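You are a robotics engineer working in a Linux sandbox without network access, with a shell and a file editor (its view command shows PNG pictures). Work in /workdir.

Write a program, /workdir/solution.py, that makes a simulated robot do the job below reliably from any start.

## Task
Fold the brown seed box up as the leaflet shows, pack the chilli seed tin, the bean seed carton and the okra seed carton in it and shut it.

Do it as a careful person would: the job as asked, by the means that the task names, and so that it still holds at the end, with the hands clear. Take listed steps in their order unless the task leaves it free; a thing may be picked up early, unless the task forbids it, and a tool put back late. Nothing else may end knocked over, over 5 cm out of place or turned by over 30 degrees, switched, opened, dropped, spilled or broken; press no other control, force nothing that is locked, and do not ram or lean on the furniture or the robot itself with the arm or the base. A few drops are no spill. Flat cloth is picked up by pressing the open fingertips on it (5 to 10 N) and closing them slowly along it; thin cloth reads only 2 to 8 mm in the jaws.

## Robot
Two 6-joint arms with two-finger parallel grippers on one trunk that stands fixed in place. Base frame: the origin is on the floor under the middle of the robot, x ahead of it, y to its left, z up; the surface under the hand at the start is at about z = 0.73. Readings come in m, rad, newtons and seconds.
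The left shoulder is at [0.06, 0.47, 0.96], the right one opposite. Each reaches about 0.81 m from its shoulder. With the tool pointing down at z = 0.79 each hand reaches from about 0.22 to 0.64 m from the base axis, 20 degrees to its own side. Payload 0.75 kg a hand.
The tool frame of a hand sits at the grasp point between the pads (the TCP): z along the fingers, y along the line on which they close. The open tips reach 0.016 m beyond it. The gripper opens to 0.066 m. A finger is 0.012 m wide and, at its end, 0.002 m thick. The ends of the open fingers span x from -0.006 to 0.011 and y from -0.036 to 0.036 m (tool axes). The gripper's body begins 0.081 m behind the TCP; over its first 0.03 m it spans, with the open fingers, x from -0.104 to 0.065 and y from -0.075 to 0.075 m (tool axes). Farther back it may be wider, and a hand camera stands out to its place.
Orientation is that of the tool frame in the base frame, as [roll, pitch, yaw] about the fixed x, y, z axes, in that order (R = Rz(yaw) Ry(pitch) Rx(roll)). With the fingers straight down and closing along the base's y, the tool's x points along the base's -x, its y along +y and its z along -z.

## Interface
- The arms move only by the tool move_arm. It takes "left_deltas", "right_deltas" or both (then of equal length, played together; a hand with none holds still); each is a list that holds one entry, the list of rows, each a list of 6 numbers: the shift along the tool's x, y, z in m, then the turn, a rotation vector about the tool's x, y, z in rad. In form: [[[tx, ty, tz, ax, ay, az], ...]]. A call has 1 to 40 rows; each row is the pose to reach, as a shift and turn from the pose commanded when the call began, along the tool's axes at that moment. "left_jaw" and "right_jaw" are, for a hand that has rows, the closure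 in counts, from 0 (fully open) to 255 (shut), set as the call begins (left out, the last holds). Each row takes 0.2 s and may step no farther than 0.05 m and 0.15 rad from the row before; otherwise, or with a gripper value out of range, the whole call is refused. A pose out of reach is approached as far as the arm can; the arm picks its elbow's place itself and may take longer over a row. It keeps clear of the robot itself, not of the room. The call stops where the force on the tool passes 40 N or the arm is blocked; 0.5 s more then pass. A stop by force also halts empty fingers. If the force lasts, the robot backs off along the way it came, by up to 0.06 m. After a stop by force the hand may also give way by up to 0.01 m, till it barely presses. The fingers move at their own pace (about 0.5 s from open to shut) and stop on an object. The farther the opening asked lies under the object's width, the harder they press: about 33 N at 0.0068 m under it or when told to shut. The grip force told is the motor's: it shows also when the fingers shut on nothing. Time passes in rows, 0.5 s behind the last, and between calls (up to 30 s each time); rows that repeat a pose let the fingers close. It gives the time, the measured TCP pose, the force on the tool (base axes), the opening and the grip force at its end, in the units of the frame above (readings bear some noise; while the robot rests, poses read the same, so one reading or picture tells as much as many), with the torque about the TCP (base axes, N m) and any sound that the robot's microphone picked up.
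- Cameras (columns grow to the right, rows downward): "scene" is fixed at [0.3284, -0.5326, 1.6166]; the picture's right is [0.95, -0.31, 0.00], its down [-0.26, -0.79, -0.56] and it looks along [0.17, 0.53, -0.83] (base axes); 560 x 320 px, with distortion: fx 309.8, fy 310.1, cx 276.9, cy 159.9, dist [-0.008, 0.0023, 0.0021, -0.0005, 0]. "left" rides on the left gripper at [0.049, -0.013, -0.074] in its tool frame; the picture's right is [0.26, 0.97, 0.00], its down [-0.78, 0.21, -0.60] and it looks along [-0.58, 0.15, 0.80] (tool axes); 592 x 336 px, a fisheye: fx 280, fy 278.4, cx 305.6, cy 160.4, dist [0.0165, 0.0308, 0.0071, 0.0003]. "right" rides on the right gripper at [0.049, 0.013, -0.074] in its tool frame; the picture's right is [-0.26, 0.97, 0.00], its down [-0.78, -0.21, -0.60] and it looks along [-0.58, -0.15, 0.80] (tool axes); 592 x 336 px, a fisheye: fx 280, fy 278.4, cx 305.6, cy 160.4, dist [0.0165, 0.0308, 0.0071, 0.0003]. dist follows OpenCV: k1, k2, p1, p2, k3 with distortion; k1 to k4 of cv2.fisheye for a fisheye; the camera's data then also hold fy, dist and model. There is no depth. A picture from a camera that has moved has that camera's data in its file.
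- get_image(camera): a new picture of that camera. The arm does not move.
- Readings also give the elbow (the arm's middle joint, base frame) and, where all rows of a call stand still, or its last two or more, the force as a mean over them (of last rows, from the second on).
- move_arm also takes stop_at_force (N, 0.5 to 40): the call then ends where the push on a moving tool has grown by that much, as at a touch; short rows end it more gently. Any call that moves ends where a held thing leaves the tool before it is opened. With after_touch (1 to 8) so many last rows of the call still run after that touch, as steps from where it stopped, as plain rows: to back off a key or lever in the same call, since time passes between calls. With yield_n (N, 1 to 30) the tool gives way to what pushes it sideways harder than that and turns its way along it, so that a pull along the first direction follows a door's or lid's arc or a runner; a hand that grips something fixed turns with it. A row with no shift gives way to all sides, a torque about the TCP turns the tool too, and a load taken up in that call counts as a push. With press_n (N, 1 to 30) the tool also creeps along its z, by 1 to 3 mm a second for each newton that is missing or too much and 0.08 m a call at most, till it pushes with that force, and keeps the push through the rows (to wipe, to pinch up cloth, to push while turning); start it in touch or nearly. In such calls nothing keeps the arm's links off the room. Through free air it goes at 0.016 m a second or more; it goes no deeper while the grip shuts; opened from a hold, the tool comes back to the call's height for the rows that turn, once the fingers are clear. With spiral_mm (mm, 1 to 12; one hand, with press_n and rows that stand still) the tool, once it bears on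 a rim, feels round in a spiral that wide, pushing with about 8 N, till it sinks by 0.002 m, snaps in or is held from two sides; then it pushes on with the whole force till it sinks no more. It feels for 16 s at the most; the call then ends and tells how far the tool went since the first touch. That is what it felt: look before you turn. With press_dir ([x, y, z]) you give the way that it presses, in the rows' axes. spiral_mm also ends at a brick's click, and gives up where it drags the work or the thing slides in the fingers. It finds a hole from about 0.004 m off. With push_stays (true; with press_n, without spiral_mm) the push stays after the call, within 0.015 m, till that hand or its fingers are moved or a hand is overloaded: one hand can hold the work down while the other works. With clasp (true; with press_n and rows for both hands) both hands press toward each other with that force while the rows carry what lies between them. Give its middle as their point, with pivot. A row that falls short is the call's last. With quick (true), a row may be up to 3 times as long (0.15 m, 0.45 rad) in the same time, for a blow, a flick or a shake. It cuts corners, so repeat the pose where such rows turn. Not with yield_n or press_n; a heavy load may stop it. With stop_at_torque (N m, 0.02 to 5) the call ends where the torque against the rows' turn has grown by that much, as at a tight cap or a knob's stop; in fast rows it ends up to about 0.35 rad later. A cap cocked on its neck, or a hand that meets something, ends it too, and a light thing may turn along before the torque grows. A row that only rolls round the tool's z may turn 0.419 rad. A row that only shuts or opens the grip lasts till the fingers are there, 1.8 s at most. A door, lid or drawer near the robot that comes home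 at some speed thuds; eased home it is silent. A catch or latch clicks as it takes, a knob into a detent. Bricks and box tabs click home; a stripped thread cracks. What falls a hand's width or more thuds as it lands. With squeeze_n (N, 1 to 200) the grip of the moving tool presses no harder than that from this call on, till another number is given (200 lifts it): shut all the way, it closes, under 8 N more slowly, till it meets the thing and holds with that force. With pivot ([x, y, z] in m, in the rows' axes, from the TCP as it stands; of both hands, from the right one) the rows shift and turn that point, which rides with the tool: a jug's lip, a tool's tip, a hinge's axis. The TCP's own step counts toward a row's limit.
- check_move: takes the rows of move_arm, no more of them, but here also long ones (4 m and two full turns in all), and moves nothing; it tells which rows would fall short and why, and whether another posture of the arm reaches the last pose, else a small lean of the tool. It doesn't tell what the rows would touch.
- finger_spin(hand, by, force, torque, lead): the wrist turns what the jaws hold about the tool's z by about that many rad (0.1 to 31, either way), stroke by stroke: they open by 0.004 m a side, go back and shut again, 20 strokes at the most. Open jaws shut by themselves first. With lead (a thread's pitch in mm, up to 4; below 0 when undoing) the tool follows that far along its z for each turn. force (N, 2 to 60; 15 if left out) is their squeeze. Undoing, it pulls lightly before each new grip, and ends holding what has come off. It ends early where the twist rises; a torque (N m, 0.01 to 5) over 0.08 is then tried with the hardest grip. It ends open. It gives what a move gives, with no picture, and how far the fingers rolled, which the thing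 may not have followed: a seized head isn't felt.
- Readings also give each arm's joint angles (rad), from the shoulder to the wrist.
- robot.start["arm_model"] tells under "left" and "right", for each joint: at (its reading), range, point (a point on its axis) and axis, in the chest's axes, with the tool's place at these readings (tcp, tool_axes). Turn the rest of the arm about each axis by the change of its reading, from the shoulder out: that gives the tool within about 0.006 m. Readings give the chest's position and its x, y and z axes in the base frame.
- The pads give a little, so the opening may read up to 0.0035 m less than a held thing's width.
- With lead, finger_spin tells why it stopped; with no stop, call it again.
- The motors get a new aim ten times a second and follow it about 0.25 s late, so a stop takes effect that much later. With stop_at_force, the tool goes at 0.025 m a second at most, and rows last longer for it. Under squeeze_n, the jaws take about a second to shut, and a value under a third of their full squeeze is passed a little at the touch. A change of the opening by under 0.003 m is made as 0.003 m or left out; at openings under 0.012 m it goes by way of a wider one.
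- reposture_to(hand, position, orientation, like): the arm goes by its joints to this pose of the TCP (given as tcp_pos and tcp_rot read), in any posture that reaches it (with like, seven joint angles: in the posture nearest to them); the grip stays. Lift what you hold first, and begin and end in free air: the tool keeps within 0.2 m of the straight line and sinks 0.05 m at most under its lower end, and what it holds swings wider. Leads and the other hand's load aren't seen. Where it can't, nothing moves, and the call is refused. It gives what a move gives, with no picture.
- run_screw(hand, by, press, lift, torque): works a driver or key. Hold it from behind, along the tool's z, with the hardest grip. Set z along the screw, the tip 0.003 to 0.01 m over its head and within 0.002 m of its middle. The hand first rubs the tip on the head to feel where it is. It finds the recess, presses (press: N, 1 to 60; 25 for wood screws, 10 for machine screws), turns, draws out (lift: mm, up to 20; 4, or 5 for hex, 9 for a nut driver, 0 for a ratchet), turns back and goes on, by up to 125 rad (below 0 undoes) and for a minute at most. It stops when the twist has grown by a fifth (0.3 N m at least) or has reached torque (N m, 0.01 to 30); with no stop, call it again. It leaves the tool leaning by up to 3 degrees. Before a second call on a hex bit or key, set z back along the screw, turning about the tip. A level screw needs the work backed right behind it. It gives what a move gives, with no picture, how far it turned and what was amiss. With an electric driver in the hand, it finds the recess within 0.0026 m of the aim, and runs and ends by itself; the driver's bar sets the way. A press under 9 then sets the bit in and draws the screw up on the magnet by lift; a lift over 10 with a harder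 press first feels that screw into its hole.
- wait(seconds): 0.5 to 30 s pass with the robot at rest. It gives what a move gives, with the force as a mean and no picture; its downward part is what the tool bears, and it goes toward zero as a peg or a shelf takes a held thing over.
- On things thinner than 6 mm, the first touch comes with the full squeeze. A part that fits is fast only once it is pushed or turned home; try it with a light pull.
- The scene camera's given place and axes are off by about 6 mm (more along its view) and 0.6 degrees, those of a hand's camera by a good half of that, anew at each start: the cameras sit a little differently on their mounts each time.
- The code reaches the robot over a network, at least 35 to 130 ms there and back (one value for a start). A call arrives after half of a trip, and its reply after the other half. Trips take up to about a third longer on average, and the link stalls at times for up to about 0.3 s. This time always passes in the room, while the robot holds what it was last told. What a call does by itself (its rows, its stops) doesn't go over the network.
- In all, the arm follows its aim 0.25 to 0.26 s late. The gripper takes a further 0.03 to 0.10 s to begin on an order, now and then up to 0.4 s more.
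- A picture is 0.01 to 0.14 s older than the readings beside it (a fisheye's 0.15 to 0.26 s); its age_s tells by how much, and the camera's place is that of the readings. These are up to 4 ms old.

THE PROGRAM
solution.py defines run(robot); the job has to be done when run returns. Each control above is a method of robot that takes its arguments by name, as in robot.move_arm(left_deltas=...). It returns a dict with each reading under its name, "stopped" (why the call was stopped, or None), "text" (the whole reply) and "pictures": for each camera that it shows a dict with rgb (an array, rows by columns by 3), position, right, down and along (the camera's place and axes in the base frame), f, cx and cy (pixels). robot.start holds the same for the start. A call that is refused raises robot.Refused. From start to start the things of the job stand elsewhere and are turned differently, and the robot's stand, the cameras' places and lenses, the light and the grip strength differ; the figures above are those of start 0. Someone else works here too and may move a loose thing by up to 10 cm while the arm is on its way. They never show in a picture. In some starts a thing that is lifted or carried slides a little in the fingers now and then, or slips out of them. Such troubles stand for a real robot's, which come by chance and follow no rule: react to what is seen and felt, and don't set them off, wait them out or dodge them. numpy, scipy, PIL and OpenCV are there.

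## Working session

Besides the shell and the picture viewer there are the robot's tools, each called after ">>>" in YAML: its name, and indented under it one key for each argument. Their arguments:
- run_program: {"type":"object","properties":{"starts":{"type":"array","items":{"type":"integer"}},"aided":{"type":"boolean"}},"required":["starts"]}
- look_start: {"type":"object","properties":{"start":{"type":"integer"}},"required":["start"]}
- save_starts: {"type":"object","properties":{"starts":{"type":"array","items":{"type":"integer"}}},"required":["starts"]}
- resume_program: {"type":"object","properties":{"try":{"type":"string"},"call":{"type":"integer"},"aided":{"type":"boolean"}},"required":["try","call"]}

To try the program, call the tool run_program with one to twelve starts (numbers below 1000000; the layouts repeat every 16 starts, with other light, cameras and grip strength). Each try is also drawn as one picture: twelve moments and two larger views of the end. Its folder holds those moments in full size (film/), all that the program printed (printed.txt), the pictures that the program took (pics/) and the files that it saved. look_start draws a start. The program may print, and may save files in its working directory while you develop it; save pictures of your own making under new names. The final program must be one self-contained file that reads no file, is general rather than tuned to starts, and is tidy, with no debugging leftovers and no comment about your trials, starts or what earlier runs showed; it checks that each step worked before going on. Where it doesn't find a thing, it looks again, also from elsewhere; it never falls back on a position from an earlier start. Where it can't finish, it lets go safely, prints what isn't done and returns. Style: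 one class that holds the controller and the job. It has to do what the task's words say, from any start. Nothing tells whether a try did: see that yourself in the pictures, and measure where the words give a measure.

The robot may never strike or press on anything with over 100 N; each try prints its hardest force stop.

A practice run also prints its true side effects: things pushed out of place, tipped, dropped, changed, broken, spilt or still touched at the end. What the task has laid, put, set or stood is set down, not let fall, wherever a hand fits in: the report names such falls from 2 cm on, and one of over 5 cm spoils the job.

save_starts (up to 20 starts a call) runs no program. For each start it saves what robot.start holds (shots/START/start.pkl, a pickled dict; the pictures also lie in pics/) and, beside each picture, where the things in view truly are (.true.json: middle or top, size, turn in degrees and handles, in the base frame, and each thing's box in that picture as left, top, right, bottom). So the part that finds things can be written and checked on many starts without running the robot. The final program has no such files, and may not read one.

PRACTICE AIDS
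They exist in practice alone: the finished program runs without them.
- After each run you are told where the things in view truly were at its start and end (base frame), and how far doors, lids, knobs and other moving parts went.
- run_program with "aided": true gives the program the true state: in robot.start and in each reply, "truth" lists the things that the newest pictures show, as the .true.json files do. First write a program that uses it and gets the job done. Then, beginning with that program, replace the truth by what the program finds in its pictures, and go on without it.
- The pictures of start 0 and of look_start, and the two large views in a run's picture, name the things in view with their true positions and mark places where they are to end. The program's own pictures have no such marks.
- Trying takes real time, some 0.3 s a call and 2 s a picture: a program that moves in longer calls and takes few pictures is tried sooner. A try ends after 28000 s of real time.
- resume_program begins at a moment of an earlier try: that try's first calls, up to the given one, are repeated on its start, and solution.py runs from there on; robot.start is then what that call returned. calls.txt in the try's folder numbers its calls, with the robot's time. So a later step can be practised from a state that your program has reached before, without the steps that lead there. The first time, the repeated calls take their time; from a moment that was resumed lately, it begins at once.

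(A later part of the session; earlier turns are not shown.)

View /workdir/start0/pics/000_scene.png

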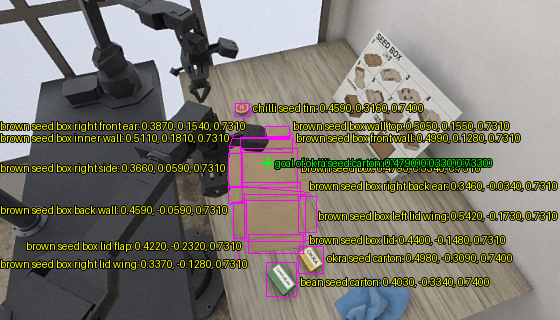

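```bash
cd /workdir && for r in 030 031 032 033 034 035; do d=runs/${r}_start14; echo "## $r"; sed -n '/^def exp/,/^[A-Za-z]/p' $d/solution.py | cut -c1-260 | grep -v KEPT | head -14; cut -c1-250 $d/out.txt | head -24; done 2>&1 | head -170
```

```text
## 030
def exp(b):
    b.boxtruth()
    s=-1;h=H[s];o=H[-s]; X=-2
    Q=lambda z,F=0:PO(b,-s,(70,112,z),28,0,F,20)
    p,R,_=b.aim[o]; go(b,-s,[(p,R),(p+V(0,0,.006),R),(p+V(0,0,.075),R),Q(80)],n=2); go(b,-s,Q(20),free=(o,),hold=1); go(b,-s,[Q(3),Q(3,20)],n=2); b.boxtruth()
    nn=lambda a:V(0,sd(a),cd(a)); uu=lambda a:V(0,-cd(a),sd(a))
    def K(th,ga,r=22,w=0,F=0,dn=0):
        p=V(X,-71.5,1.5)+48*uu(th)+7*uu(th+ga/2)+r*uu(th+ga)+dn*nn(th+ga)
        return MP(b,s,p,Rx(90-th-ga-LEAD*min(ga/20,1))@frame([-sd(27),0,-cd(27)],[-1,0,0]),F)
    LEAD=6
    R0=K(80,0)[1]
    go(b,s,(b.W(-X,-135,110),R0),40); go(b,s,(b.W(-X,-135,64),R0),free=(h,),hold=1)
    go(b,s,K(80,0,dn=17),step=.01); b.st('up',h); b.say(fw=80)
    go(b,s,K(80,0),0,n=3,hold=3); b.st('pinch',h)
up #107 | l 1.7,-70.5,80.9 e -0,-2,1 F -5,-11,4 w39.9 | box 0,-1,2 y-108 t0 fw=75 iw=2 lbe=86 lfe=87 ls=81 rbe=86 rfe=87 rlw=4 rs=82 wt=2
pinch #108 | l 1.9,-85.5,77.9 e -0,-1,1 F 6,10,0 w1.9 | box 0,-1,2 y-108 t0 fw=79 lbe=86 lfe=87 ls=81 rbe=86 rfe=87 rlw=4 rs=82 wt=1
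c #109 | l 1.6,-103.9,70.8 e -0,-9,-2 F -3,-5,2 w2.1 | box 0,-1,4 y-108 t2 bw=2 fw=47 iw=35 lbe=86 lfe=87 ls=81 rbe=86 rfe=87 rlw=4 rs=82 wt=14
c #110 | l 1.2,-105.6,60.9 e -1,-3,-2 F -3,-5,2 w2.1 | box 0,-1,3 y-108 t1 bw=1 fw=38 iw=56 lbe=86 lfe=87 ls=81 rbe=86 rfe=87 rlw=4 rs=82 wt=13
c #111 | l 1.0,-91.8,49.6 e -1,-3,-3 F -7,-15,7 w1.9 | box 0,-1,2 y-108 t0 fw=41 iw=98 lbe=86 lfe=87 ls=81 rbe=86 rfe=87 rlw=4 rs=82 wt=11
w #112 | l 1.2,-91.6,49.4 e -1,-3,-3 F -5,-10,6 w1.9 | box 0,-1,2 y-108 t0 fw=41 iw=100 lbe=86 lfe=87 ls=81 rbe=86 rfe=87 rlw=4 rs=82 wt=10
back #113 | l 1.4,-98.0,65.4 e -1,0,0 F 6,13,0 w1.9 | box 0,-1,2 y-108 t0 fw=49 iw=62 lbe=86 lfe=87 ls=81 rbe=86 rfe=87 rlw=4 rs=82 wt=2
rest #114 | l 1.7,-84.9,106.1 e -0,0,0 F 2,2,-8 w24.8 | box 0,-1,2 y-108 t0 fw=48 iw=57 lbe=86 lfe=87 ls=81 rbe=86 rfe=87 rlw=4 rs=82 wt=1
KEEP a 115
## 031
def exp(b):
    b.boxtruth()
    s=-1;h=H[s];o=H[-s]; X=10
    nn=lambda a:V(0,sd(a),cd(a)); uu=lambda a:V(0,-cd(a),sd(a))
    def S(th,ga,r=32,off=0,N=None):
        wt=np.interp(ga,[58,90,130,180],[1,10,12,70]); a=th+ga; lean=np.interp(a,[100,180,270],[20,10,-20]); N=np.interp(a,[105,150,270],[0,4,8]) if N is None else N
        p=V(X,-71.5,1.5)+48*uu(th)+7*uu(th+wt)+r*uu(a)-nn(a)*(off+1.5+4.9*abs(sd(a+lean)))
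        return PO(b,s,p,15,0,N*nn(a)+uu(a)*np.interp(a,[150,200,250,270],[0,3,3,0]),lean=lean)
    b.mvq(**{h:PO(b,s,(X,-125,115),15,lean=20)[:2]},jaw={h:0}); go(b,s,S(48,58,off=18),free=(h,),hold=1)
    go(b,s,[S(t,58+(t-48)*.2) for t in range(48,89,5)]); b.st('up',h)
    for g0,g1 in ((66,90),(90,115),(115,135),(135,150),(150,165),(165,180),(180,195)):
        go(b,s,[S(89,x) for x in np.linspace(g0,g1,7)]); b.st(f'g{g1}',h)
    b.pic(h,o)
    b.keep('b')
up #118 | l -11.0,-47.4,70.8 e -1,-2,-2 F -7,-11,4 w0.0 | box 0,0,2 y-108 t0 fw=84 iw=69 lbe=86 lfe=88 ls=81 rbe=86 rfe=88 rlw=4 rs=82 wt=3
g90 #119 | l -11.0,-39.9,58.7 e -1,-1,-1 F -5,-10,4 w0.0 | box 0,0,2 y-108 t0 fw=88 iw=86 lbe=86 lfe=89 ls=81 rbe=86 rfe=89 rlw=4 rs=82 wt=6
g115 #120 | l -10.8,-40.1,47.3 e -1,0,1 F -5,-9,7 w0.0 | box 0,0,2 y-108 t0 fw=89 iw=106 lbe=86 lfe=89 ls=82 rbe=86 rfe=89 rlw=4 rs=82 wt=8
g135 #121 | l -10.6,-41.1,42.2 e -1,3,5 F -5,-3,12 w0.0 | box 0,0,1 y-108 t0 fw=90 iw=113 lbe=86 lfe=90 ls=83 rbe=86 rfe=90 rlw=4 rs=83 wt=10
g150 #122 | l -10.5,-43.0,39.1 e -0,4,9 F -1,2,12 w0.0 | box 0,0,1 y-108 t0 fw=90 iw=116 lbe=86 lfe=90 ls=84 rbe=86 rfe=90 rlw=4 rs=84 wt=14
g165 #123 | l -10.0,-47.6,36.2 e 0,5,12 F -2,4,11 w0.0 | box -0,-3,1 y-107 t0 fw=90 iw=119 lbe=86 lfe=90 ls=85 rbe=86 rfe=90 rlw=4 rs=85 wt=18
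g180 #124 | l -8.1,-56.0,32.7 e 2,3,13 F -1,4,8 w0.0 | box 1,-8,2 y-106 t0 fw=90 iw=120 lbe=86 lfe=90 ls=86 rbe=86 rfe=90 rlw=4 rs=86 wt=26
g195 #125 | l -8.5,-64.6,33.5 e 1,3,14 F 7,23,-1 w0.0 | box 1,-13,2 y-105 t0 fw=90 iw=125 lbe=86 lfe=90 ls=87 rbe=86 rfe=90 rlw=4 rs=87 wt=30
KEEP b 127
off #128 | l -11.5,-10.5,79.9 e -1,-1,-0 F 1,0,-7 w0.0 | box 3,-15,2 y-104 t0 fw=51 iw=73 lbe=86 lfe=87 ls=82 rbe=86 rfe=87 rlw=4 rs=83 wt=12
KEEP c 129
## 032
def exp(b):
    b.boxtruth()
    s=-1;h=H[s];o=H[-s]; X=10
    Q=lambda z,F=0:PO(b,-s,(45,100,z),28,0,F,0)
    p,R=b.tip(o); go(b,-s,[(p,R),(p+V(0,0,.006),R)],n=2); go(b,-s,Q(20),free=(o,),hold=1); go(b,-s,[Q(3),Q(3,25)],n=2); b.boxtruth()
    nn=lambda a:V(0,sd(a),cd(a)); uu=lambda a:V(0,-cd(a),sd(a))
    def S(th,ga,r=34,off=0,N=None):
        wt=np.interp(ga,[85,110,130,180],[12,18,25,75]); a=th+ga; lean=np.interp(a,[100,180,270],[20,10,-20]); N=np.interp(a,[135,180,210,240],[0,3,8,12]) if N is None else N
        p=V(X,-71.5,1.5)+48*uu(th)+7*uu(th+wt)+r*uu(a)-nn(a)*(off+1.5+4.9*abs(sd(a+lean)))
        return PO(b,s,p,15,0,N*nn(a)+uu(a)*np.interp(a,[150,200,250,270],[0,3,5,5]),lean=lean)
    b.mvq(**{h:PO(b,s,(X,-40,115),15,lean=20)[:2]},jaw={h:0}); go(b,s,[PO(b,s,(X,-100,115),15,lean=20),S(51,85,off=18)],free=(h,),hold=1)
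    go(b,s,[S(t,85+(t-51)*.3) for t in range(51,89,4)]); b.st('up',h)
    for g0,g1 in ((96,115),(115,130),(130,140),(140,150),(150,160),(160,170),(170,180),(180,190)):
        T=[S(89,x) for x in np.linspace(g0,g1,7)]
up #135 | l -10.7,-39.6,55.0 e -1,-1,-2 F -7,-11,4 w0.0 | box 1,0,1 y-104 t0 fw=76 iw=91 lbe=86 lfe=87 ls=82 rbe=86 rfe=87 rlw=4 rs=82 wt=12
g115 #136 | l -10.2,-36.6,46.1 e -0,1,0 F -3,-5,8 w0.0 | box 3,-2,1 y-105 t0 fw=80 iw=100 lbe=86 lfe=89 ls=86 rbe=86 rfe=88 rlw=4 rs=85 wt=12
[-2.0217 -3.2071  6.8121]
g130 #137 | l -9.8,-37.6,40.2 e 0,3,2 F -0,2,10 w0.0 | box 3,-2,1 y-106 t0 fw=81 iw=107 lbe=86 lfe=89 ls=87 rbe=86 rfe=88 rlw=4 rs=87 wt=12
[1.2188 3.362  8.1681]
g140 #138 | l -11.4,-41.4,33.7 e -1,1,1 F -2,3,9 w0.0 | box 3,-3,1 y-106 t0 fw=84 iw=117 lbe=86 lfe=89 ls=89 rbe=86 rfe=89 rlw=4 rs=89 wt=12
[-0.7917  5.1462  6.0741]
g150 #139 | l -11.5,-45.6,31.2 e -1,-0,3 F -0,7,10 w0.0 | box 2,-6,1 y-105 t0 fw=86 iw=122 lbe=86 lfe=89 ls=90 rbe=86 rfe=89 rlw=4 rs=90 wt=12
[0.8841 8.4628 7.0688]
g160 #140 | l -17.1,-59.1,18.3 e -7,-10,-6 F -6,1,5 w0.0 | box 7,-10,1 y-103 t0 fw=91 iw=132 lbe=86 lfe=90 ls=90 rbe=86 rfe=90 rlw=4 rs=90 wt=12
[-4.4929  2.4347  1.9895]
g170 #141 | l -17.5,-68.4,14.6 e -7,-15,-6 F -6,-3,4 w0.0 | box 14,-15,2 y-99 t0 fw=91 iw=129 lbe=86 lfe=90 ls=90 rbe=86 rfe=90 rlw=4 rs=90 wt=12
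[-5.1249 -1.6005  1.2117]
g180 #142 | l -16.0,-76.9,12.9 e -6,-18,-5 F -8,-4,4 w0.0 | box 22,-19,2 y-94 t0 fw=91 iw=129 lbe=86 lfe=90 ls=90 rbe=86 rfe=90 rlw=4 rs=90 wt=12
[-6.7169 -2.9171  1.8267]
g190 #143 | l -14.9,-84.2,15.1 e -5,-20,-2 F 6,17,-5 w0.0 | box 31,-21,2 y-91 t0 fw=91 iw=128 lbe=86 lfe=90 ls=90 rbe=86 rfe=90 rlw=4 rs=90 wt=12
[ 4.5149 14.5011 -4.5706]
KEEP b 145
off #146 | l -11.4,-10.8,79.2 e -1,-1,-1 F 0,-1,-7 w0.0 | box 32,-20,2 y-90 t0 fw=52 iw=76 lbe=86 lfe=90 ls=82 rbe=86 rfe=87 rlw=4 rs=83 wt=19
KEEP c 147
## 033
def exp(b):
    b.boxtruth()
    b.mvq(**{H[s]:PO(b,s,(120,0,100),25)[:2] for s in H},jaw=dict(left=0,right=0))
    h='right'; S=b.K[h].pt[1]
    def drag(tag,p,z,R,w,N,D=.02):
        p=b.W(*p,z); r=(p-S)*[1,1,0]; L=np.linalg.norm(r); P=lambda d,dz=0:p-r+Rz(np.degrees(d/L))@r+V(0,0,dz); t=np.cross([0,0,1],r/L)
        RR=lambda d:Rz(np.degrees(d/L))@R
        b.mv(right=(P(0,.02),R),jaw={h:w},free=(h,),hold=1); b.mv(right=[(P(0),R),(P(0),R,N)],n=2); o=[]
        for d,sg in((D*.7,1),(D,1),(D*.3,-1),(0,-1)):
            b.mv(right=(P(d),RR(d),V(0,0,-N)+sg*t*.3*N),step=.003); c=V(*b.tr()['']['centre'])
            _,_,J,_=b.K[h].fk(b.qm(h),True); tau=J.T@np.r_[b.last[h+'_contact_force'],b.last[h+'_torque']]
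            o.append(f"T{tau[0]/L:.1f} N{b.force(h)[2]:.0f} tip{(b.tip(h)[0]-p)@t*1e3:.0f} box{(c-b.B[0])@t*1e3:.0f}")
        b.mv(right=[(P(0),R),(P(0,.006),R),(P(0,.02),R)],n=2); print(tag,N,' | '.join(o)); b.boxtruth()
    O={'vert':PO(b,1,(0,0,0),0)[1],'tilt20':PO(b,1,(0,0,0),20)[1],'lean15':PO(b,1,(0,0,0),15,roll=-90)[1]}
air 0 T0.7 N3 tip13 box0 | T0.5 N2 tip20 box0 | T1.8 N-1 tip6 box0 | T-0.1 N3 tip0 box0
table 15 T-19.4 N25 tip-1 box0 | T-21.0 N26 tip1 box0 | T0.9 N26 tip2 box0 | T7.5 N14 tip2 box0
free 10 T-5.7 N11 tip7 box6 | T-6.8 N16 tip14 box13 | T5.4 N12 tip11 box11 | T5.2 N10 tip6 box6
free 20 T-11.2 N23 tip5 box6 | T-11.9 N24 tip12 box12 | T8.8 N20 tip12 box12 | T11.0 N21 tip8 box7
vert 12 T-11.2 N12 tip-0 box-1 | T-11.3 N15 tip-0 box-1 | T2.6 N12 tip-0 box-1 | T3.7 N9 tip-0 box-1
tilt20 12 T-9.3 N13 tip0 box0 | T-10.2 N15 tip4 box0 | T3.5 N17 tip8 box0 | T6.7 N10 tip8 box0
lean15 12 T-10.0 N15 tip0 box0 | T-12.4 N17 tip0 box0 | T1.2 N14 tip0 box0 | T3.6 N12 tip0 box0
openlean 12 T-9.4 N12 tip0 box0 | T-11.1 N15 tip3 box0 | T3.8 N12 tip7 box0 | T7.4 N10 tip7 box0
## 034
def exp(b):
    b.boxtruth()
    s=-1;h=H[s];o=H[-s]; X=-2
    rehold(b,-s,lambda z,F=0:PO(b,-s,(70,112,z),28,0,F,20),20)
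    def K(th,wt,iw=0,r=-4,F=0,dn=0):
        p=V(X,-71.5,1.5)+48*uu(th)+7*uu(th+wt)+r*uu(th+wt+iw)+dn*nn(th+wt+iw)
        return MP(b,s,p,Rx(90-th-wt-iw-6*min((wt+iw)/20,1))@frame([-sd(27),0,-cd(27)],[-1,0,0]),F)
    R0=K(80,0)[1]
    go(b,s,(b.W(-X,-135,110),R0),40); go(b,s,(b.W(-X,-135,64),R0),free=(h,),hold=1)
    go(b,s,K(80,0,r=22,dn=17),step=.01); b.say(fw=80)
    go(b,s,K(80,0,r=22),0,n=3,hold=3); b.pic('scene',h); b.st('pinch',h)
    go(b,s,[K(80-38*min(1,t*1.6),0,50*t,22,F=-6*min(1,2*t)*nn(80-38*min(1,t*1.6))) for t in np.linspace(0,1,8)]); b.st('c3',h)
    go(b,s,[K(42+38*t,0,50-50*t,22) for t in np.linspace(0,1,8)])
    go(b,s,[K(80,0,r=22),K(80,0)],16,n=3); b.st('slid',h); go(b,s,K(80,0),0,n=4); b.st('deep',h)
pinch #110 | l 1.7,-85.1,78.3 e -0,-0,1 F 5,10,0 w1.9 | box 0,0,2 y-108 t0 fw=79 lbe=86 lfe=87 ls=81 rbe=86 rfe=88 rlw=4 rs=82
c3 #111 | l 1.0,-114.9,58.5 e -1,-3,-2 F -2,-3,1 w2.3 | box 0,-1,3 y-108 t1 bw=1 fw=32 iw=48 lbe=86 lfe=87 ls=81 rbe=86 rfe=87 rlw=4 rs=82 wt=13
slid #113 | l 3.5,-82.4,53.1 e 1,-2,1 F -5,-8,6 w16.2 | box 0,-1,2 y-108 t0 fw=71 iw=20 lbe=86 lfe=87 ls=81 rbe=86 rfe=87 rlw=4 rs=82 wt=1
deep #114 | l 3.3,-81.8,52.3 e 1,-1,1 F -5,-10,6 w2.1 | box 0,-1,2 y-108 t0 fw=79 iw=7 lbe=86 lfe=87 ls=80 rbe=86 rfe=87 rlw=4 rs=82 wt=-4
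c #115 | l 2.6,-78.3,54.1 e 1,4,3 F -3,-9,4 w2.5 | box 0,-1,2 y-108 t0 fw=81 iw=17 lbe=86 lfe=88 ls=80 rbe=86 rfe=88 rlw=4 rs=82 wt=15
c #116 | l 2.6,-92.8,48.4 e 1,5,5 F -6,-9,6 w2.7 | box 0,-1,2 y-108 t0 fw=63 iw=19 lbe=86 lfe=87 ls=80 rbe=86 rfe=87 rlw=4 rs=82 wt=40
c #117 | l 2.4,-98.1,42.7 e 0,3,4 F -5,-14,8 w2.7 | box 0,-1,2 y-108 t0 fw=52 iw=19 lbe=86 lfe=87 ls=80 rbe=86 rfe=87 rlw=4 rs=82 wt=83
w #118 | l 2.4,-97.8,42.8 e 0,3,4 F -3,-9,7 w2.7 | box 0,-1,2 y-108 t0 fw=52 iw=19 lbe=86 lfe=87 ls=80 rbe=86 rfe=87 rlw=4 rs=82 wt=84
rest #122 | l 1.7,-93.4,108.5 e -0,0,0 F 2,-0,-8 w25.2 | box 0,-1,2 y-108 t0 fw=48 iw=15 lbe=86 lfe=85 ls=81 rbe=86 rfe=87 rlw=4 rs=82 wt=84
KEEP a 122
up #129 | l -26.6,-39.3,64.6 e -2,-1,-2 F -5,-11,4 w0.0 | box 0,0,1 y-108 t0 fw=80 iw=25 lbe=86 lfe=90 ls=81 rbe=86 rfe=88 rlw=4 rs=82 wt=84
g85 #130 | l -26.6,-31.5,56.3 e -2,2,1 F -6,-10,7 w0.0 | box 0,0,1 y-108 t0 fw=86 iw=32 lbe=86 lfe=99 ls=83 rbe=86 rfe=96 rlw=4 rs=83 wt=84
g100 #131 | l -26.1,-29.7,52.4 e -1,4,5 F -5,-8,13 w0.0 | box 0,0,1 y-108 t0 fw=89 iw=42 lbe=86 lfe=102 ls=84 rbe=86 rfe=99 rlw=4 rs=83 wt=84
g120 #132 | l -25.5,-31.3,47.5 e -0,4,10 F -5,-5,16 w0.0 | box 0,0,1 y-108 t0 fw=88 iw=61 lbe=86 lfe=100 ls=85 rbe=86 rfe=97 rlw=4 rs=84 wt=84
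g140 #133 | l -25.6,-38.7,34.6 e -1,2,6 F -2,-0,11 w0.0 | box 0,0,1 y-108 t0 fw=88 iw=95 lbe=86 lfe=89 ls=84 rbe=86 rfe=89 rlw=4 rs=84 wt=84
g160 #134 | l -24.1,-46.5,28.6 e 1,2,7 F -1,1,11 w0.0 | box 0,-4,1 y-107 t0 fw=88 iw=101 lbe=86 lfe=89 ls=85 rbe=86 rfe=89 rlw=4 rs=85 wt=84
g172 #135 | l -28.1,-55.2,22.8 e -3,-1,4 F -5,-1,6 w0.0 | box 1,-7,1 y-106 t0 fw=89 iw=106 lbe=86 lfe=89 ls=87 rbe=86 rfe=89 rlw=4 rs=86 wt=84
g184 #136 | l -29.1,-62.0,22.9 e -4,-1,6 F 3,19,2 w0.0 | box 2,-8,1 y-106 t0 fw=89 iw=109 lbe=86 lfe=90 ls=88 rbe=86 rfe=90 rlw=4 rs=87 wt=84
KEEP b 137
off #138 | l -26.2,-10.4,78.0 e -1,-0,-2 F 1,1,-6 w0.0 | box 7,4,1 y-108 t0 fw=50 iw=62 lbe=86 lfe=86 ls=82 rbe=86 rfe=87 rlw=4 rs=83 wt=48
KEEP c 139
## 035
def exp(b):
    b.boxtruth()
    both(b,lambda s:[PO(b,s,(135,0,75),25),PO(b,s,(115,0,36),25)],0,free=True,hold=1)
    P=lambda s,a,N:PO(b,s,(91.5+36*cd(a)+4*sd(a),0,1.5+36*sd(a)-2.5*cd(a)),25,0,Ry(-a)@V(0,0,N))
    for A,N in ((145,9),(155,13),(165,18)):
        both(b,lambda s:[P(s,a,np.interp(a,[80,130,A],[0,6,N])) for a in range(80,A+1,5)],hold=1); b.st('in','right')
        wait(b,6); b.st(f' w','left')
        both(b,lambda s:[P(s,a,0) for a in range(A-10,69,-10)],hold=1); b.st('  rest')
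        if 'DRY' not in globals() and b.TR['left side']['now']>89: break
    both(b,lambda s:PO(b,s,(135,0,80),30),60); b.pic('left','right'); b.st('end')
    b.keep('b')
in #36 | r 63.5,-0.1,25.9 e -1,-0,2 F 17,-8,15 w0.0 | box 0,0,1 y-88 t0 lbe=-5 lfe=-5 ls=140 rbe=-6 rfe=-6 rlw=4 rs=140
 w #37 | l -63.4,0.1,23.8 e 1,0,-0 F -11,-4,9 w0.0 | box 0,0,1 y-88 t0 lbe=-14 lfe=-13 ls=143 rbe=-18 rfe=-18 rlw=4 rs=144
  rest #38 | box 0,1,2 y-88 t0 ls=85 rbe=-5 rfe=-4 rlw=4 rs=86
in #39 | r 62.3,0.3,23.4 e 2,0,4 F 20,-11,24 w0.0 | box 0,0,1 y-88 t0 lbe=-10 lfe=-10 ls=143 rbe=-14 rfe=-14 rlw=4 rs=144
 w #40 | l -60.2,-0.4,19.4 e 0,-0,0 F -10,-3,16 w0.0 | box 0,0,1 y-88 t0 lbe=-38 lfe=-37 ls=151 rbe=-45 rfe=-45 rlw=4 rs=153
  rest #41 | box 0,1,2 y-88 t0 lbe=-16 lfe=-16 ls=89 rbe=-19 rfe=-19 rlw=4 rs=90
end #44 | box -0,-1,2 y-88 t0 lbe=-16 lfe=-16 ls=89 rbe=-19 rfe=-19 rlw=4 rs=90
KEEP b 44
```

```bash
cd /workdir && cut -c1-200 runs/037_start14/out.txt | head -40; echo; cut -c1-200 runs/040_start14/out.txt;  cut -c1-200 runs/042_start14/out.txt; cut -c1-200 runs/057_start14/out.txt; grep -l "lift(b" runs/*/solution.py | while read f; do sed -n '/^def exp/,/^[A-Za-z]/p' $f | grep -n "lift(" | cut -c1-240 | sed "s|^|$f |"; done
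```

```text
drag #51 | box 2,-0,2 y-108 t0 lbe=-16 lfe=-16 ls=89 rbe=-19 rfe=-19 rlw=4 rs=88
 rest #60 | box 1,0,2 y-108 t0 rfe=87 rs=85
 rest #69 | box 0,0,2 y-108 t0 lfe=86 ls=86
 rest #78 | box 0,0,2 y-108 t0 rbe=87 rs=87
 rest #87 | box 1,0,2 y-108 t0 lbe=86
KEEP ears 90
hold #99 | l -68.6,-145.9,10.8 e -0,1,-1 F -3,-3,6 w29.6 | r 3.4,-14.7,2.8 e 3,0,-0 F -4,2,19 w0.0 | box -1,-1,1 y-108 t0 fw=7 ls=87
85 #100 | l -77.2,-64.9,74.8 e -2,2,-2 F -1,-13,5 w30.2 | box 0,0,1 y-108 t0 fw=82 iw=3 lfe=89 rfe=89 wt=5
rest #102 | box 0,0,1 y-108 t0 fw=45 iw=1 lfe=86 rfe=87 wt=2
KEEP up 104
deep #112 | l 3.4,-80.9,52.5 e 1,-1,1 F -2,-6,7 w2.1 | box 0,0,2 y-108 t0 fw=78 lfe=88
c #113 | l 2.4,-78.3,53.4 e 0,4,2 F -5,-9,4 w2.1 | box 0,0,2 y-108 t0 fw=80 iw=5 rfe=88 wt=24
c #114 | l 2.6,-93.7,46.7 e 1,4,3 F -4,-9,6 w2.1 | box 0,0,2 y-108 t0 fw=59 lfe=86 rfe=87 wt=49
c #115 | l 2.2,-98.3,41.0 e 0,3,2 F -5,-12,6 w2.1 | box 0,0,2 y-108 t0 fw=50 wt=90
w #116 | l 2.2,-98.0,41.1 e 0,3,2 F -3,-8,5 w2.1 | box 0,0,2 y-108 t0 
rest #119 | l 1.1,-92.2,107.8 e -1,1,-1 F 1,-0,-7 w25.2 | box 0,0,2 y-108 t0 fw=46 iw=2 wt=51
KEEP pre 119
up #126 | l -30.0,-40.6,64.0 e 0,-2,-4 F -5,-11,4 w0.0 | box 0,0,1 y-108 t0 fw=85 iw=4 lfe=89 rfe=89 wt=70
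g85 #127 | l -30.2,-34.9,53.6 e -0,-1,-3 F -4,-10,5 w0.0 | box 0,0,1 y-108 t0 fw=89 iw=6 lfe=94 rfe=93 rs=88 wt=83
g100 #128 | l -30.2,-36.2,45.6 e -0,-3,-3 F -3,-9,8 w0.0 | box 0,0,1 y-108 t0 fw=87 iw=8 lfe=90 ls=90 rfe=91 rs=90 wt=96
g120 #129 | l -29.7,-38.3,37.4 e 0,-3,-1 F -2,-7,9 w0.0 | box 0,0,1 y-108 t0 iw=25 wt=98
g140 #130 | l -32.4,-44.4,25.8 e -2,-4,-4 F -4,-4,6 w0.0 | box 0,-1,1 y-108 t0 iw=53
g160 #131 | l -32.1,-47.9,22.6 e -2,1,-0 F -4,-1,7 w0.0 | box 0,-1,1 y-108 t0 fw=89 iw=62 wt=96
g172 #132 | l -32.1,-51.9,24.0 e -2,3,4 F -4,1,7 w0.0 | box 1,-3,1 y-107 t0 wt=97
g184 #133 | l -33.1,-55.5,25.7 e -3,6,7 F -0,14,4 w0.0 | box 1,-5,1 y-106 t0 wt=96
KEEP in 134
off #135 | l -29.2,-11.7,76.7 e 1,-2,-3 F -0,-1,-6 w0.0 | box 7,5,1 y-107 t0 fw=51 iw=34 lfe=87 rfe=87 rs=88 wt=57
KEEP roll 136

up #126 | l -21.4,-64.0,67.8 e 1,-2,-1 F -6,-12,5 w49.8 | box 0,0,1 y-108 t0 fw=86 iw=5 lfe=89 rfe=96 rs=82 wt=67
g0 #127 | l -21.6,-56.3,54.2 e 0,0,4 F -4,-7,16 w49.6 | box 0,0,1 y-108 t0 fw=91 iw=38 lfe=94 rfe=102 wt=53
g0.33 #128 | l -20.8,-58.4,45.7 e 1,2,14 F -2,5,26 w50.0 | box 0,0,1 y-108 t0 iw=70 lfe=106 rfe=99 rs=84 wt=37
g0.67 #129 | l -20.1,-72.9,25.6 e 2,0,10 F 3,13,16 w51.4 | box 1,-1,1 y-108 t0 fw=88 iw=101 lfe=90 rfe=89 rs=85 wt=47
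KEEP in 129
NOTE ['stopped in row 2 (right hand): the force on the tool passed its limit at 40 N (the readings are from after the stop); the commanded pose is now the measured one']
abort #130 | l -20.3,-77.0,20.7 e 2,-4,5 F 3,3,-0 w10.7 | r 52.2,15.2,4.5 e -0,-4,2 F 1,-0,1 w0.0 | box 8,-10,2 y-108 t0 fw=90 iw=117 rs=87 wt=59
Traceback (most recent call last):
  File "solution.py", line 193, in run
    try: exp(b)
         ~~~^^^
  File "solution.py", line 379, in exp
    P=roll2(b,X=22,wt0=52,iw0=3,wt1=95)
  File "solution.py", line 375, in roll2
    go(b,s,P(16),0,n=4,hold=3); b.st('pinch',h); b.pic(h); b.keep('pinch')
    ~~^^^^^^^^^^^^^^^^^^^^^^^^
  File "solution.py", line 245, in go
    def go(b,s,T,w=None,**k): b.mv(**{H[s]:T},jaw={} if w is None else {H[s]:w},**k)
                              ~~~~^^^^^^^^^^^^^^^^^^^^^^^^^^^^^^^^^^^^^^^^^^^^^^^^^^
SystemError
w #2 | l -27.4,-67.2,21.0 e -0,0,0 F 2,2,0 w8.2 | box 0,0,2 y-109 t0 fw=90 iw=108 lbe=86 ls=88 rbe=86 rfe=90 rlw=4 rs=88 wt=72
l-8 #3 | l -28.4,-63.6,28.9 e -1,4,8 F -9,-15,3 w8.4 | box 0,2,6 y-109 t4 bw=4 iw=105 wt=77
NOTE ['heard: click, click']
l-16 #4 | l -28.0,-61.9,33.1 e -1,5,12 F -11,-18,7 w9.9 | box 1,4,8 y-109 t5 bw=5 iw=101 wt=85
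l-24 #5 | l -28.6,-61.8,35.0 e -1,6,14 F -12,-22,11 w13.7 | box 0,5,9 y-109 t6 wt=87
l0 #6 | l -26.1,-62.9,27.3 e 1,4,6 F 7,14,-10 w8.4 | box 1,4,8 y-108 t1 bw=-0 wt=81
F0 #8 | r 60.8,-65.7,55.7 e -1,0,4 F 1,-0,8 w0.0 | box -1,6,11 y-109 t5 wt=77
F5 #9 | r 61.8,-66.8,54.3 e -0,-1,2 F 2,2,10 w0.0 | box -1,5,11 y-109 t6 
F10 #10 | r 62.1,-67.0,54.3 e 0,-1,2 F -1,0,13 w0.0 | box -1,5,11 y-109 t6 
F15 #11 | r 62.6,-67.2,54.1 e 1,-1,2 F -7,0,17 w0.0 | box -1,5,11 y-109 t6 wt=79
F20 #12 | r 63.2,-67.2,54.0 e 1,-1,2 F -16,3,22 w0.0 | box -0,4,11 y-109 t6 wt=78
F25 #13 | r 64.1,-67.8,53.9 e 2,-2,2 F -15,3,26 w0.0 | box 1,4,11 y-109 t6 
open #15 | l -24.4,-63.5,31.8 e 3,4,11 F 2,0,-6 w30.2 | box 8,3,3 y-108 t1 iw=98 wt=80
rel #16 | l -24.3,-63.1,32.4 e 3,4,12 F 1,1,-7 w30.2 | box 7,4,2 y-108 t0 wt=81
up #19 | l -24.9,-62.0,121.3 e 3,5,10 F -0,-0,-7 w60.3 | box 7,4,2 y-108 t0 
KEEP a 19
held #154 | l 0.3,-78.0,29.9 e 0,-1,-0 F 7,-4,6 w65.9 | box 0,0,1 y179 t0 iw=100 lfe=90 wt=79
25,15 #155 | r 1.2,209.2,100.4 e 1,-1,4 F 2,2,-8 w0.0 | box 0,0,1 y179 t0 wt=77
40,17 #156 | r 2.4,175.9,133.6 e 2,-1,2 F 0,2,-8 w0.0 | box 0,0,1 y179 t0 bw=41 wt=79
55,22 #157 | r 2.0,137.0,142.0 e 2,-0,1 F 2,4,-5 w33.0 | box 0,0,1 y179 t0 bw=55 l=22
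70,27 #158 | r 1.7,97.9,121.7 e 2,1,-0 F 8,10,5 w65.9 | box 0,0,1 y179 t0 bw=70 l=27 rbe=88
85,32 #159 | r 1.2,66.0,98.4 e 1,-1,1 F 9,12,4 w65.9 | box 0,0,1 y179 t0 bw=88 lbe=89 l=29 rbe=89
90,45 #160 | r 0.7,54.6,78.5 e 1,-0,2 F 9,12,5 w65.9 | box 0,0,1 y179 t0 bw=90 l=44
90,52 #161 | r 1.6,52.5,70.1 e 2,-2,3 F 6,10,7 w65.9 | box 0,0,1 y179 t0 l=50
90,60 #162 | r 2.3,49.0,60.7 e 2,-1,0 F 7,10,6 w65.9 | box 0,0,1 y179 t0 l=59
90,66 #163 | r 2.3,47.3,55.2 e 2,-1,1 F 7,10,7 w65.9 | box 0,0,1 y179 t0 l=65
KEEP tuck 165
e24 f55 #167 | l 0.7,-72.9,93.2 e 1,-1,-0 F 9,-5,4 w65.9 | r 2.3,47.0,54.3 e 2,-1,-0 F 5,9,5 w65.9 | box 0,0,1 y179 t0 
e24 f70 #168 | l 1.0,-68.6,85.9 e 1,-1,-2 F 7,-8,5 w65.9 | r 2.4,46.8,53.1 e 2,-1,-2 F 9,13,5 w65.9 | box 0,0,1 y179 t0 l=68 lf=64
e24 f85 #169 | l 0.9,-65.4,82.0 e 1,-1,-2 F 8,-9,6 w65.9 | r 2.3,46.8,52.8 e 2,-1,-2 F 9,15,5 w65.9 | box 0,0,1 y179 t0 bw=89 l=69 lf=74
e24 f105 #170 | l -0.9,-59.4,81.6 e -1,-1,1 F 8,-13,7 w65.9 | r 1.9,46.4,53.1 e 2,-2,-2 F 5,10,7 w65.9 | box -1,-1,1 y179 t0 lf=95
e18 f105 #171 | l 1.0,-60.4,68.9 e 1,1,2 F -2,-5,6 w65.9 | r 0.8,47.1,49.4 e 1,0,-1 F 11,18,6 w65.9 | box -1,-0,1 y179 t0 bw=86 l=78
e13 f103 #172 | l 2.0,-61.9,56.3 e 2,1,1 F -2,-3,5 w65.9 | r 0.7,46.4,47.1 e 1,0,-0 F 10,18,6 w65.9 | box -1,-0,1 y179 t0 l=81 lf=97
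KEEP in 173
off #174 | r 1.7,44.7,46.6 e 2,-1,-1 F 8,13,5 w65.9 | box 0,-2,1 y179 t0 lf=92
N0 #175 | l 1.1,-49.1,55.1 e 1,1,2 F -3,3,6 w65.9 | r 1.4,41.9,43.4 e 1,-4,2 F 10,16,2 w65.9 | box 0,-4,1 y179 t0 bw=87 l=92 lf=88
N6 #176 | l 2.3,-52.3,48.8 e 2,-2,-4 F -2,2,5 w65.9 | r 1.5,41.6,43.5 e 1,-4,2 F 9,13,2 w65.9 | box 0,-4,1 y179 t0 l=94 lf=86
N14 #177 | l 3.3,-54.0,45.7 e 3,-4,-7 F -9,4,11 w65.9 | r 1.5,41.4,43.8 e 1,-4,3 F 8,12,2 w65.9 | box 0,-4,1 y179 t0 lbe=91 lf=84 rbe=91 rs=90 wt=80
r off #179 | box 0,-4,1 y179 t0 ls=90 wt=79
end #182 | box 0,-4,1 y179 t0 l=95
30s #183 | box 0,-4,1 y179 t0 
60s #184 | box 0,-4,1 y179 t0 
KEEP end 184
runs/013_start14/solution.py 4:    lift(b,1,(138.7,0),(-1,0),(91.5,0),(0,-1),(30,0),30,yaw=20)
runs/013_start14/solution.py 5:    lift(b,-1,(138.7,0),(-1,0),(91.5,0),(0,-1),(30,0),20,yaw=20)
runs/013_start14/solution.py 6:    lift(b,1,(126.3,200),(-1,0),(87,0),(0,-1),(30,200),40,yaw=35,hy=40,ht=45)
runs/013_start14/solution.py 7:    lift(b,-1,(126.3,200),(-1,0),(87,0),(0,-1),(30,200),30,yaw=45,hy=40,ht=45)
runs/013_start14/solution.py 8:    lift(b,1,(73,284),(-.96,-.28),(0,252.5),(1,0),(0,235),40,yaw=40,hy=45,ht=48,Fp=14,Ft=8,N=25)
runs/013_start14/solution.py 9:    lift(b,-1,(88.2,-155),(-1,0),(0,-85),(-1,0),(0,-55),35,yaw=30,Fp=9,Ft=3,N=25,A=40)
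runs/015_start14/solution.py 4:    lift(b,1,(138.7,0),(-1,0),(91.5,0),(0,-1),(30,0),30,yaw=0,Fp=10,Ft=3)
runs/015_start14/solution.py 5:    lift(b,-1,(138.7,0),(-1,0),(91.5,0),(0,-1),(30,0),20,yaw=0,Fp=10,Ft=3)
runs/015_start14/solution.py 6:    lift(b,1,(126.3,200),(-1,0),(87,0),(0,-1),(30,200),30,yaw=0,hy=40,ht=45,Fp=10,Ft=3)
runs/015_start14/solution.py 7:    lift(b,-1,(126.3,200),(-1,0),(87,0),(0,-1),(30,200),25,yaw=35,hy=40,ht=45,Fp=10,Ft=3)
runs/015_start14/solution.py 8:    lift(b,1,(73,284),(-.96,-.28),(0,252.5),(1,0),(0,235),40,yaw=40,hy=45,ht=48,Fp=14,Ft=5,N=25)
runs/015_start14/solution.py 9:    lift(b,-1,(88.2,-155),(-1,0),(0,-85),(-1,0),(0,-55),30,yaw=0,Fp=8,Ft=2,N=25,A=40)
runs/017_start14/solution.py 6:            if lift(b,s,H[s]+' side',(138.7,0),(-1,0),(91.5,0),(0,-1),(10 if t>20 else -20,0),t,F0=10,Fp=18): break
runs/017_start14/solution.py 9:            if lift(b,s,H[s]+' lid wing',(126.3,185),(-1,0),(87,0),(0,-1),(10,185),t,yaw=y,hy=10,ht=40,F0=10,Fp=18): break
runs/021_start14/solution.py 6:    lift(b,1,'front wall',(88.2,-150),(-1,0),(0,-78),(-1,0),(-10,-45),12,lean=-18,F0=8,Fp=10,Ft=3,A=36,ht=22)
runs/023_start14/solution.py 7:    lift(b,1,'front wall',(88.2,-145),(-1,0),(0,-78),(-1,0),(-15,-45),12,lean=-12,flip=1,F0=8,Fp=10,Ft=3,A=36,ht=22)
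```

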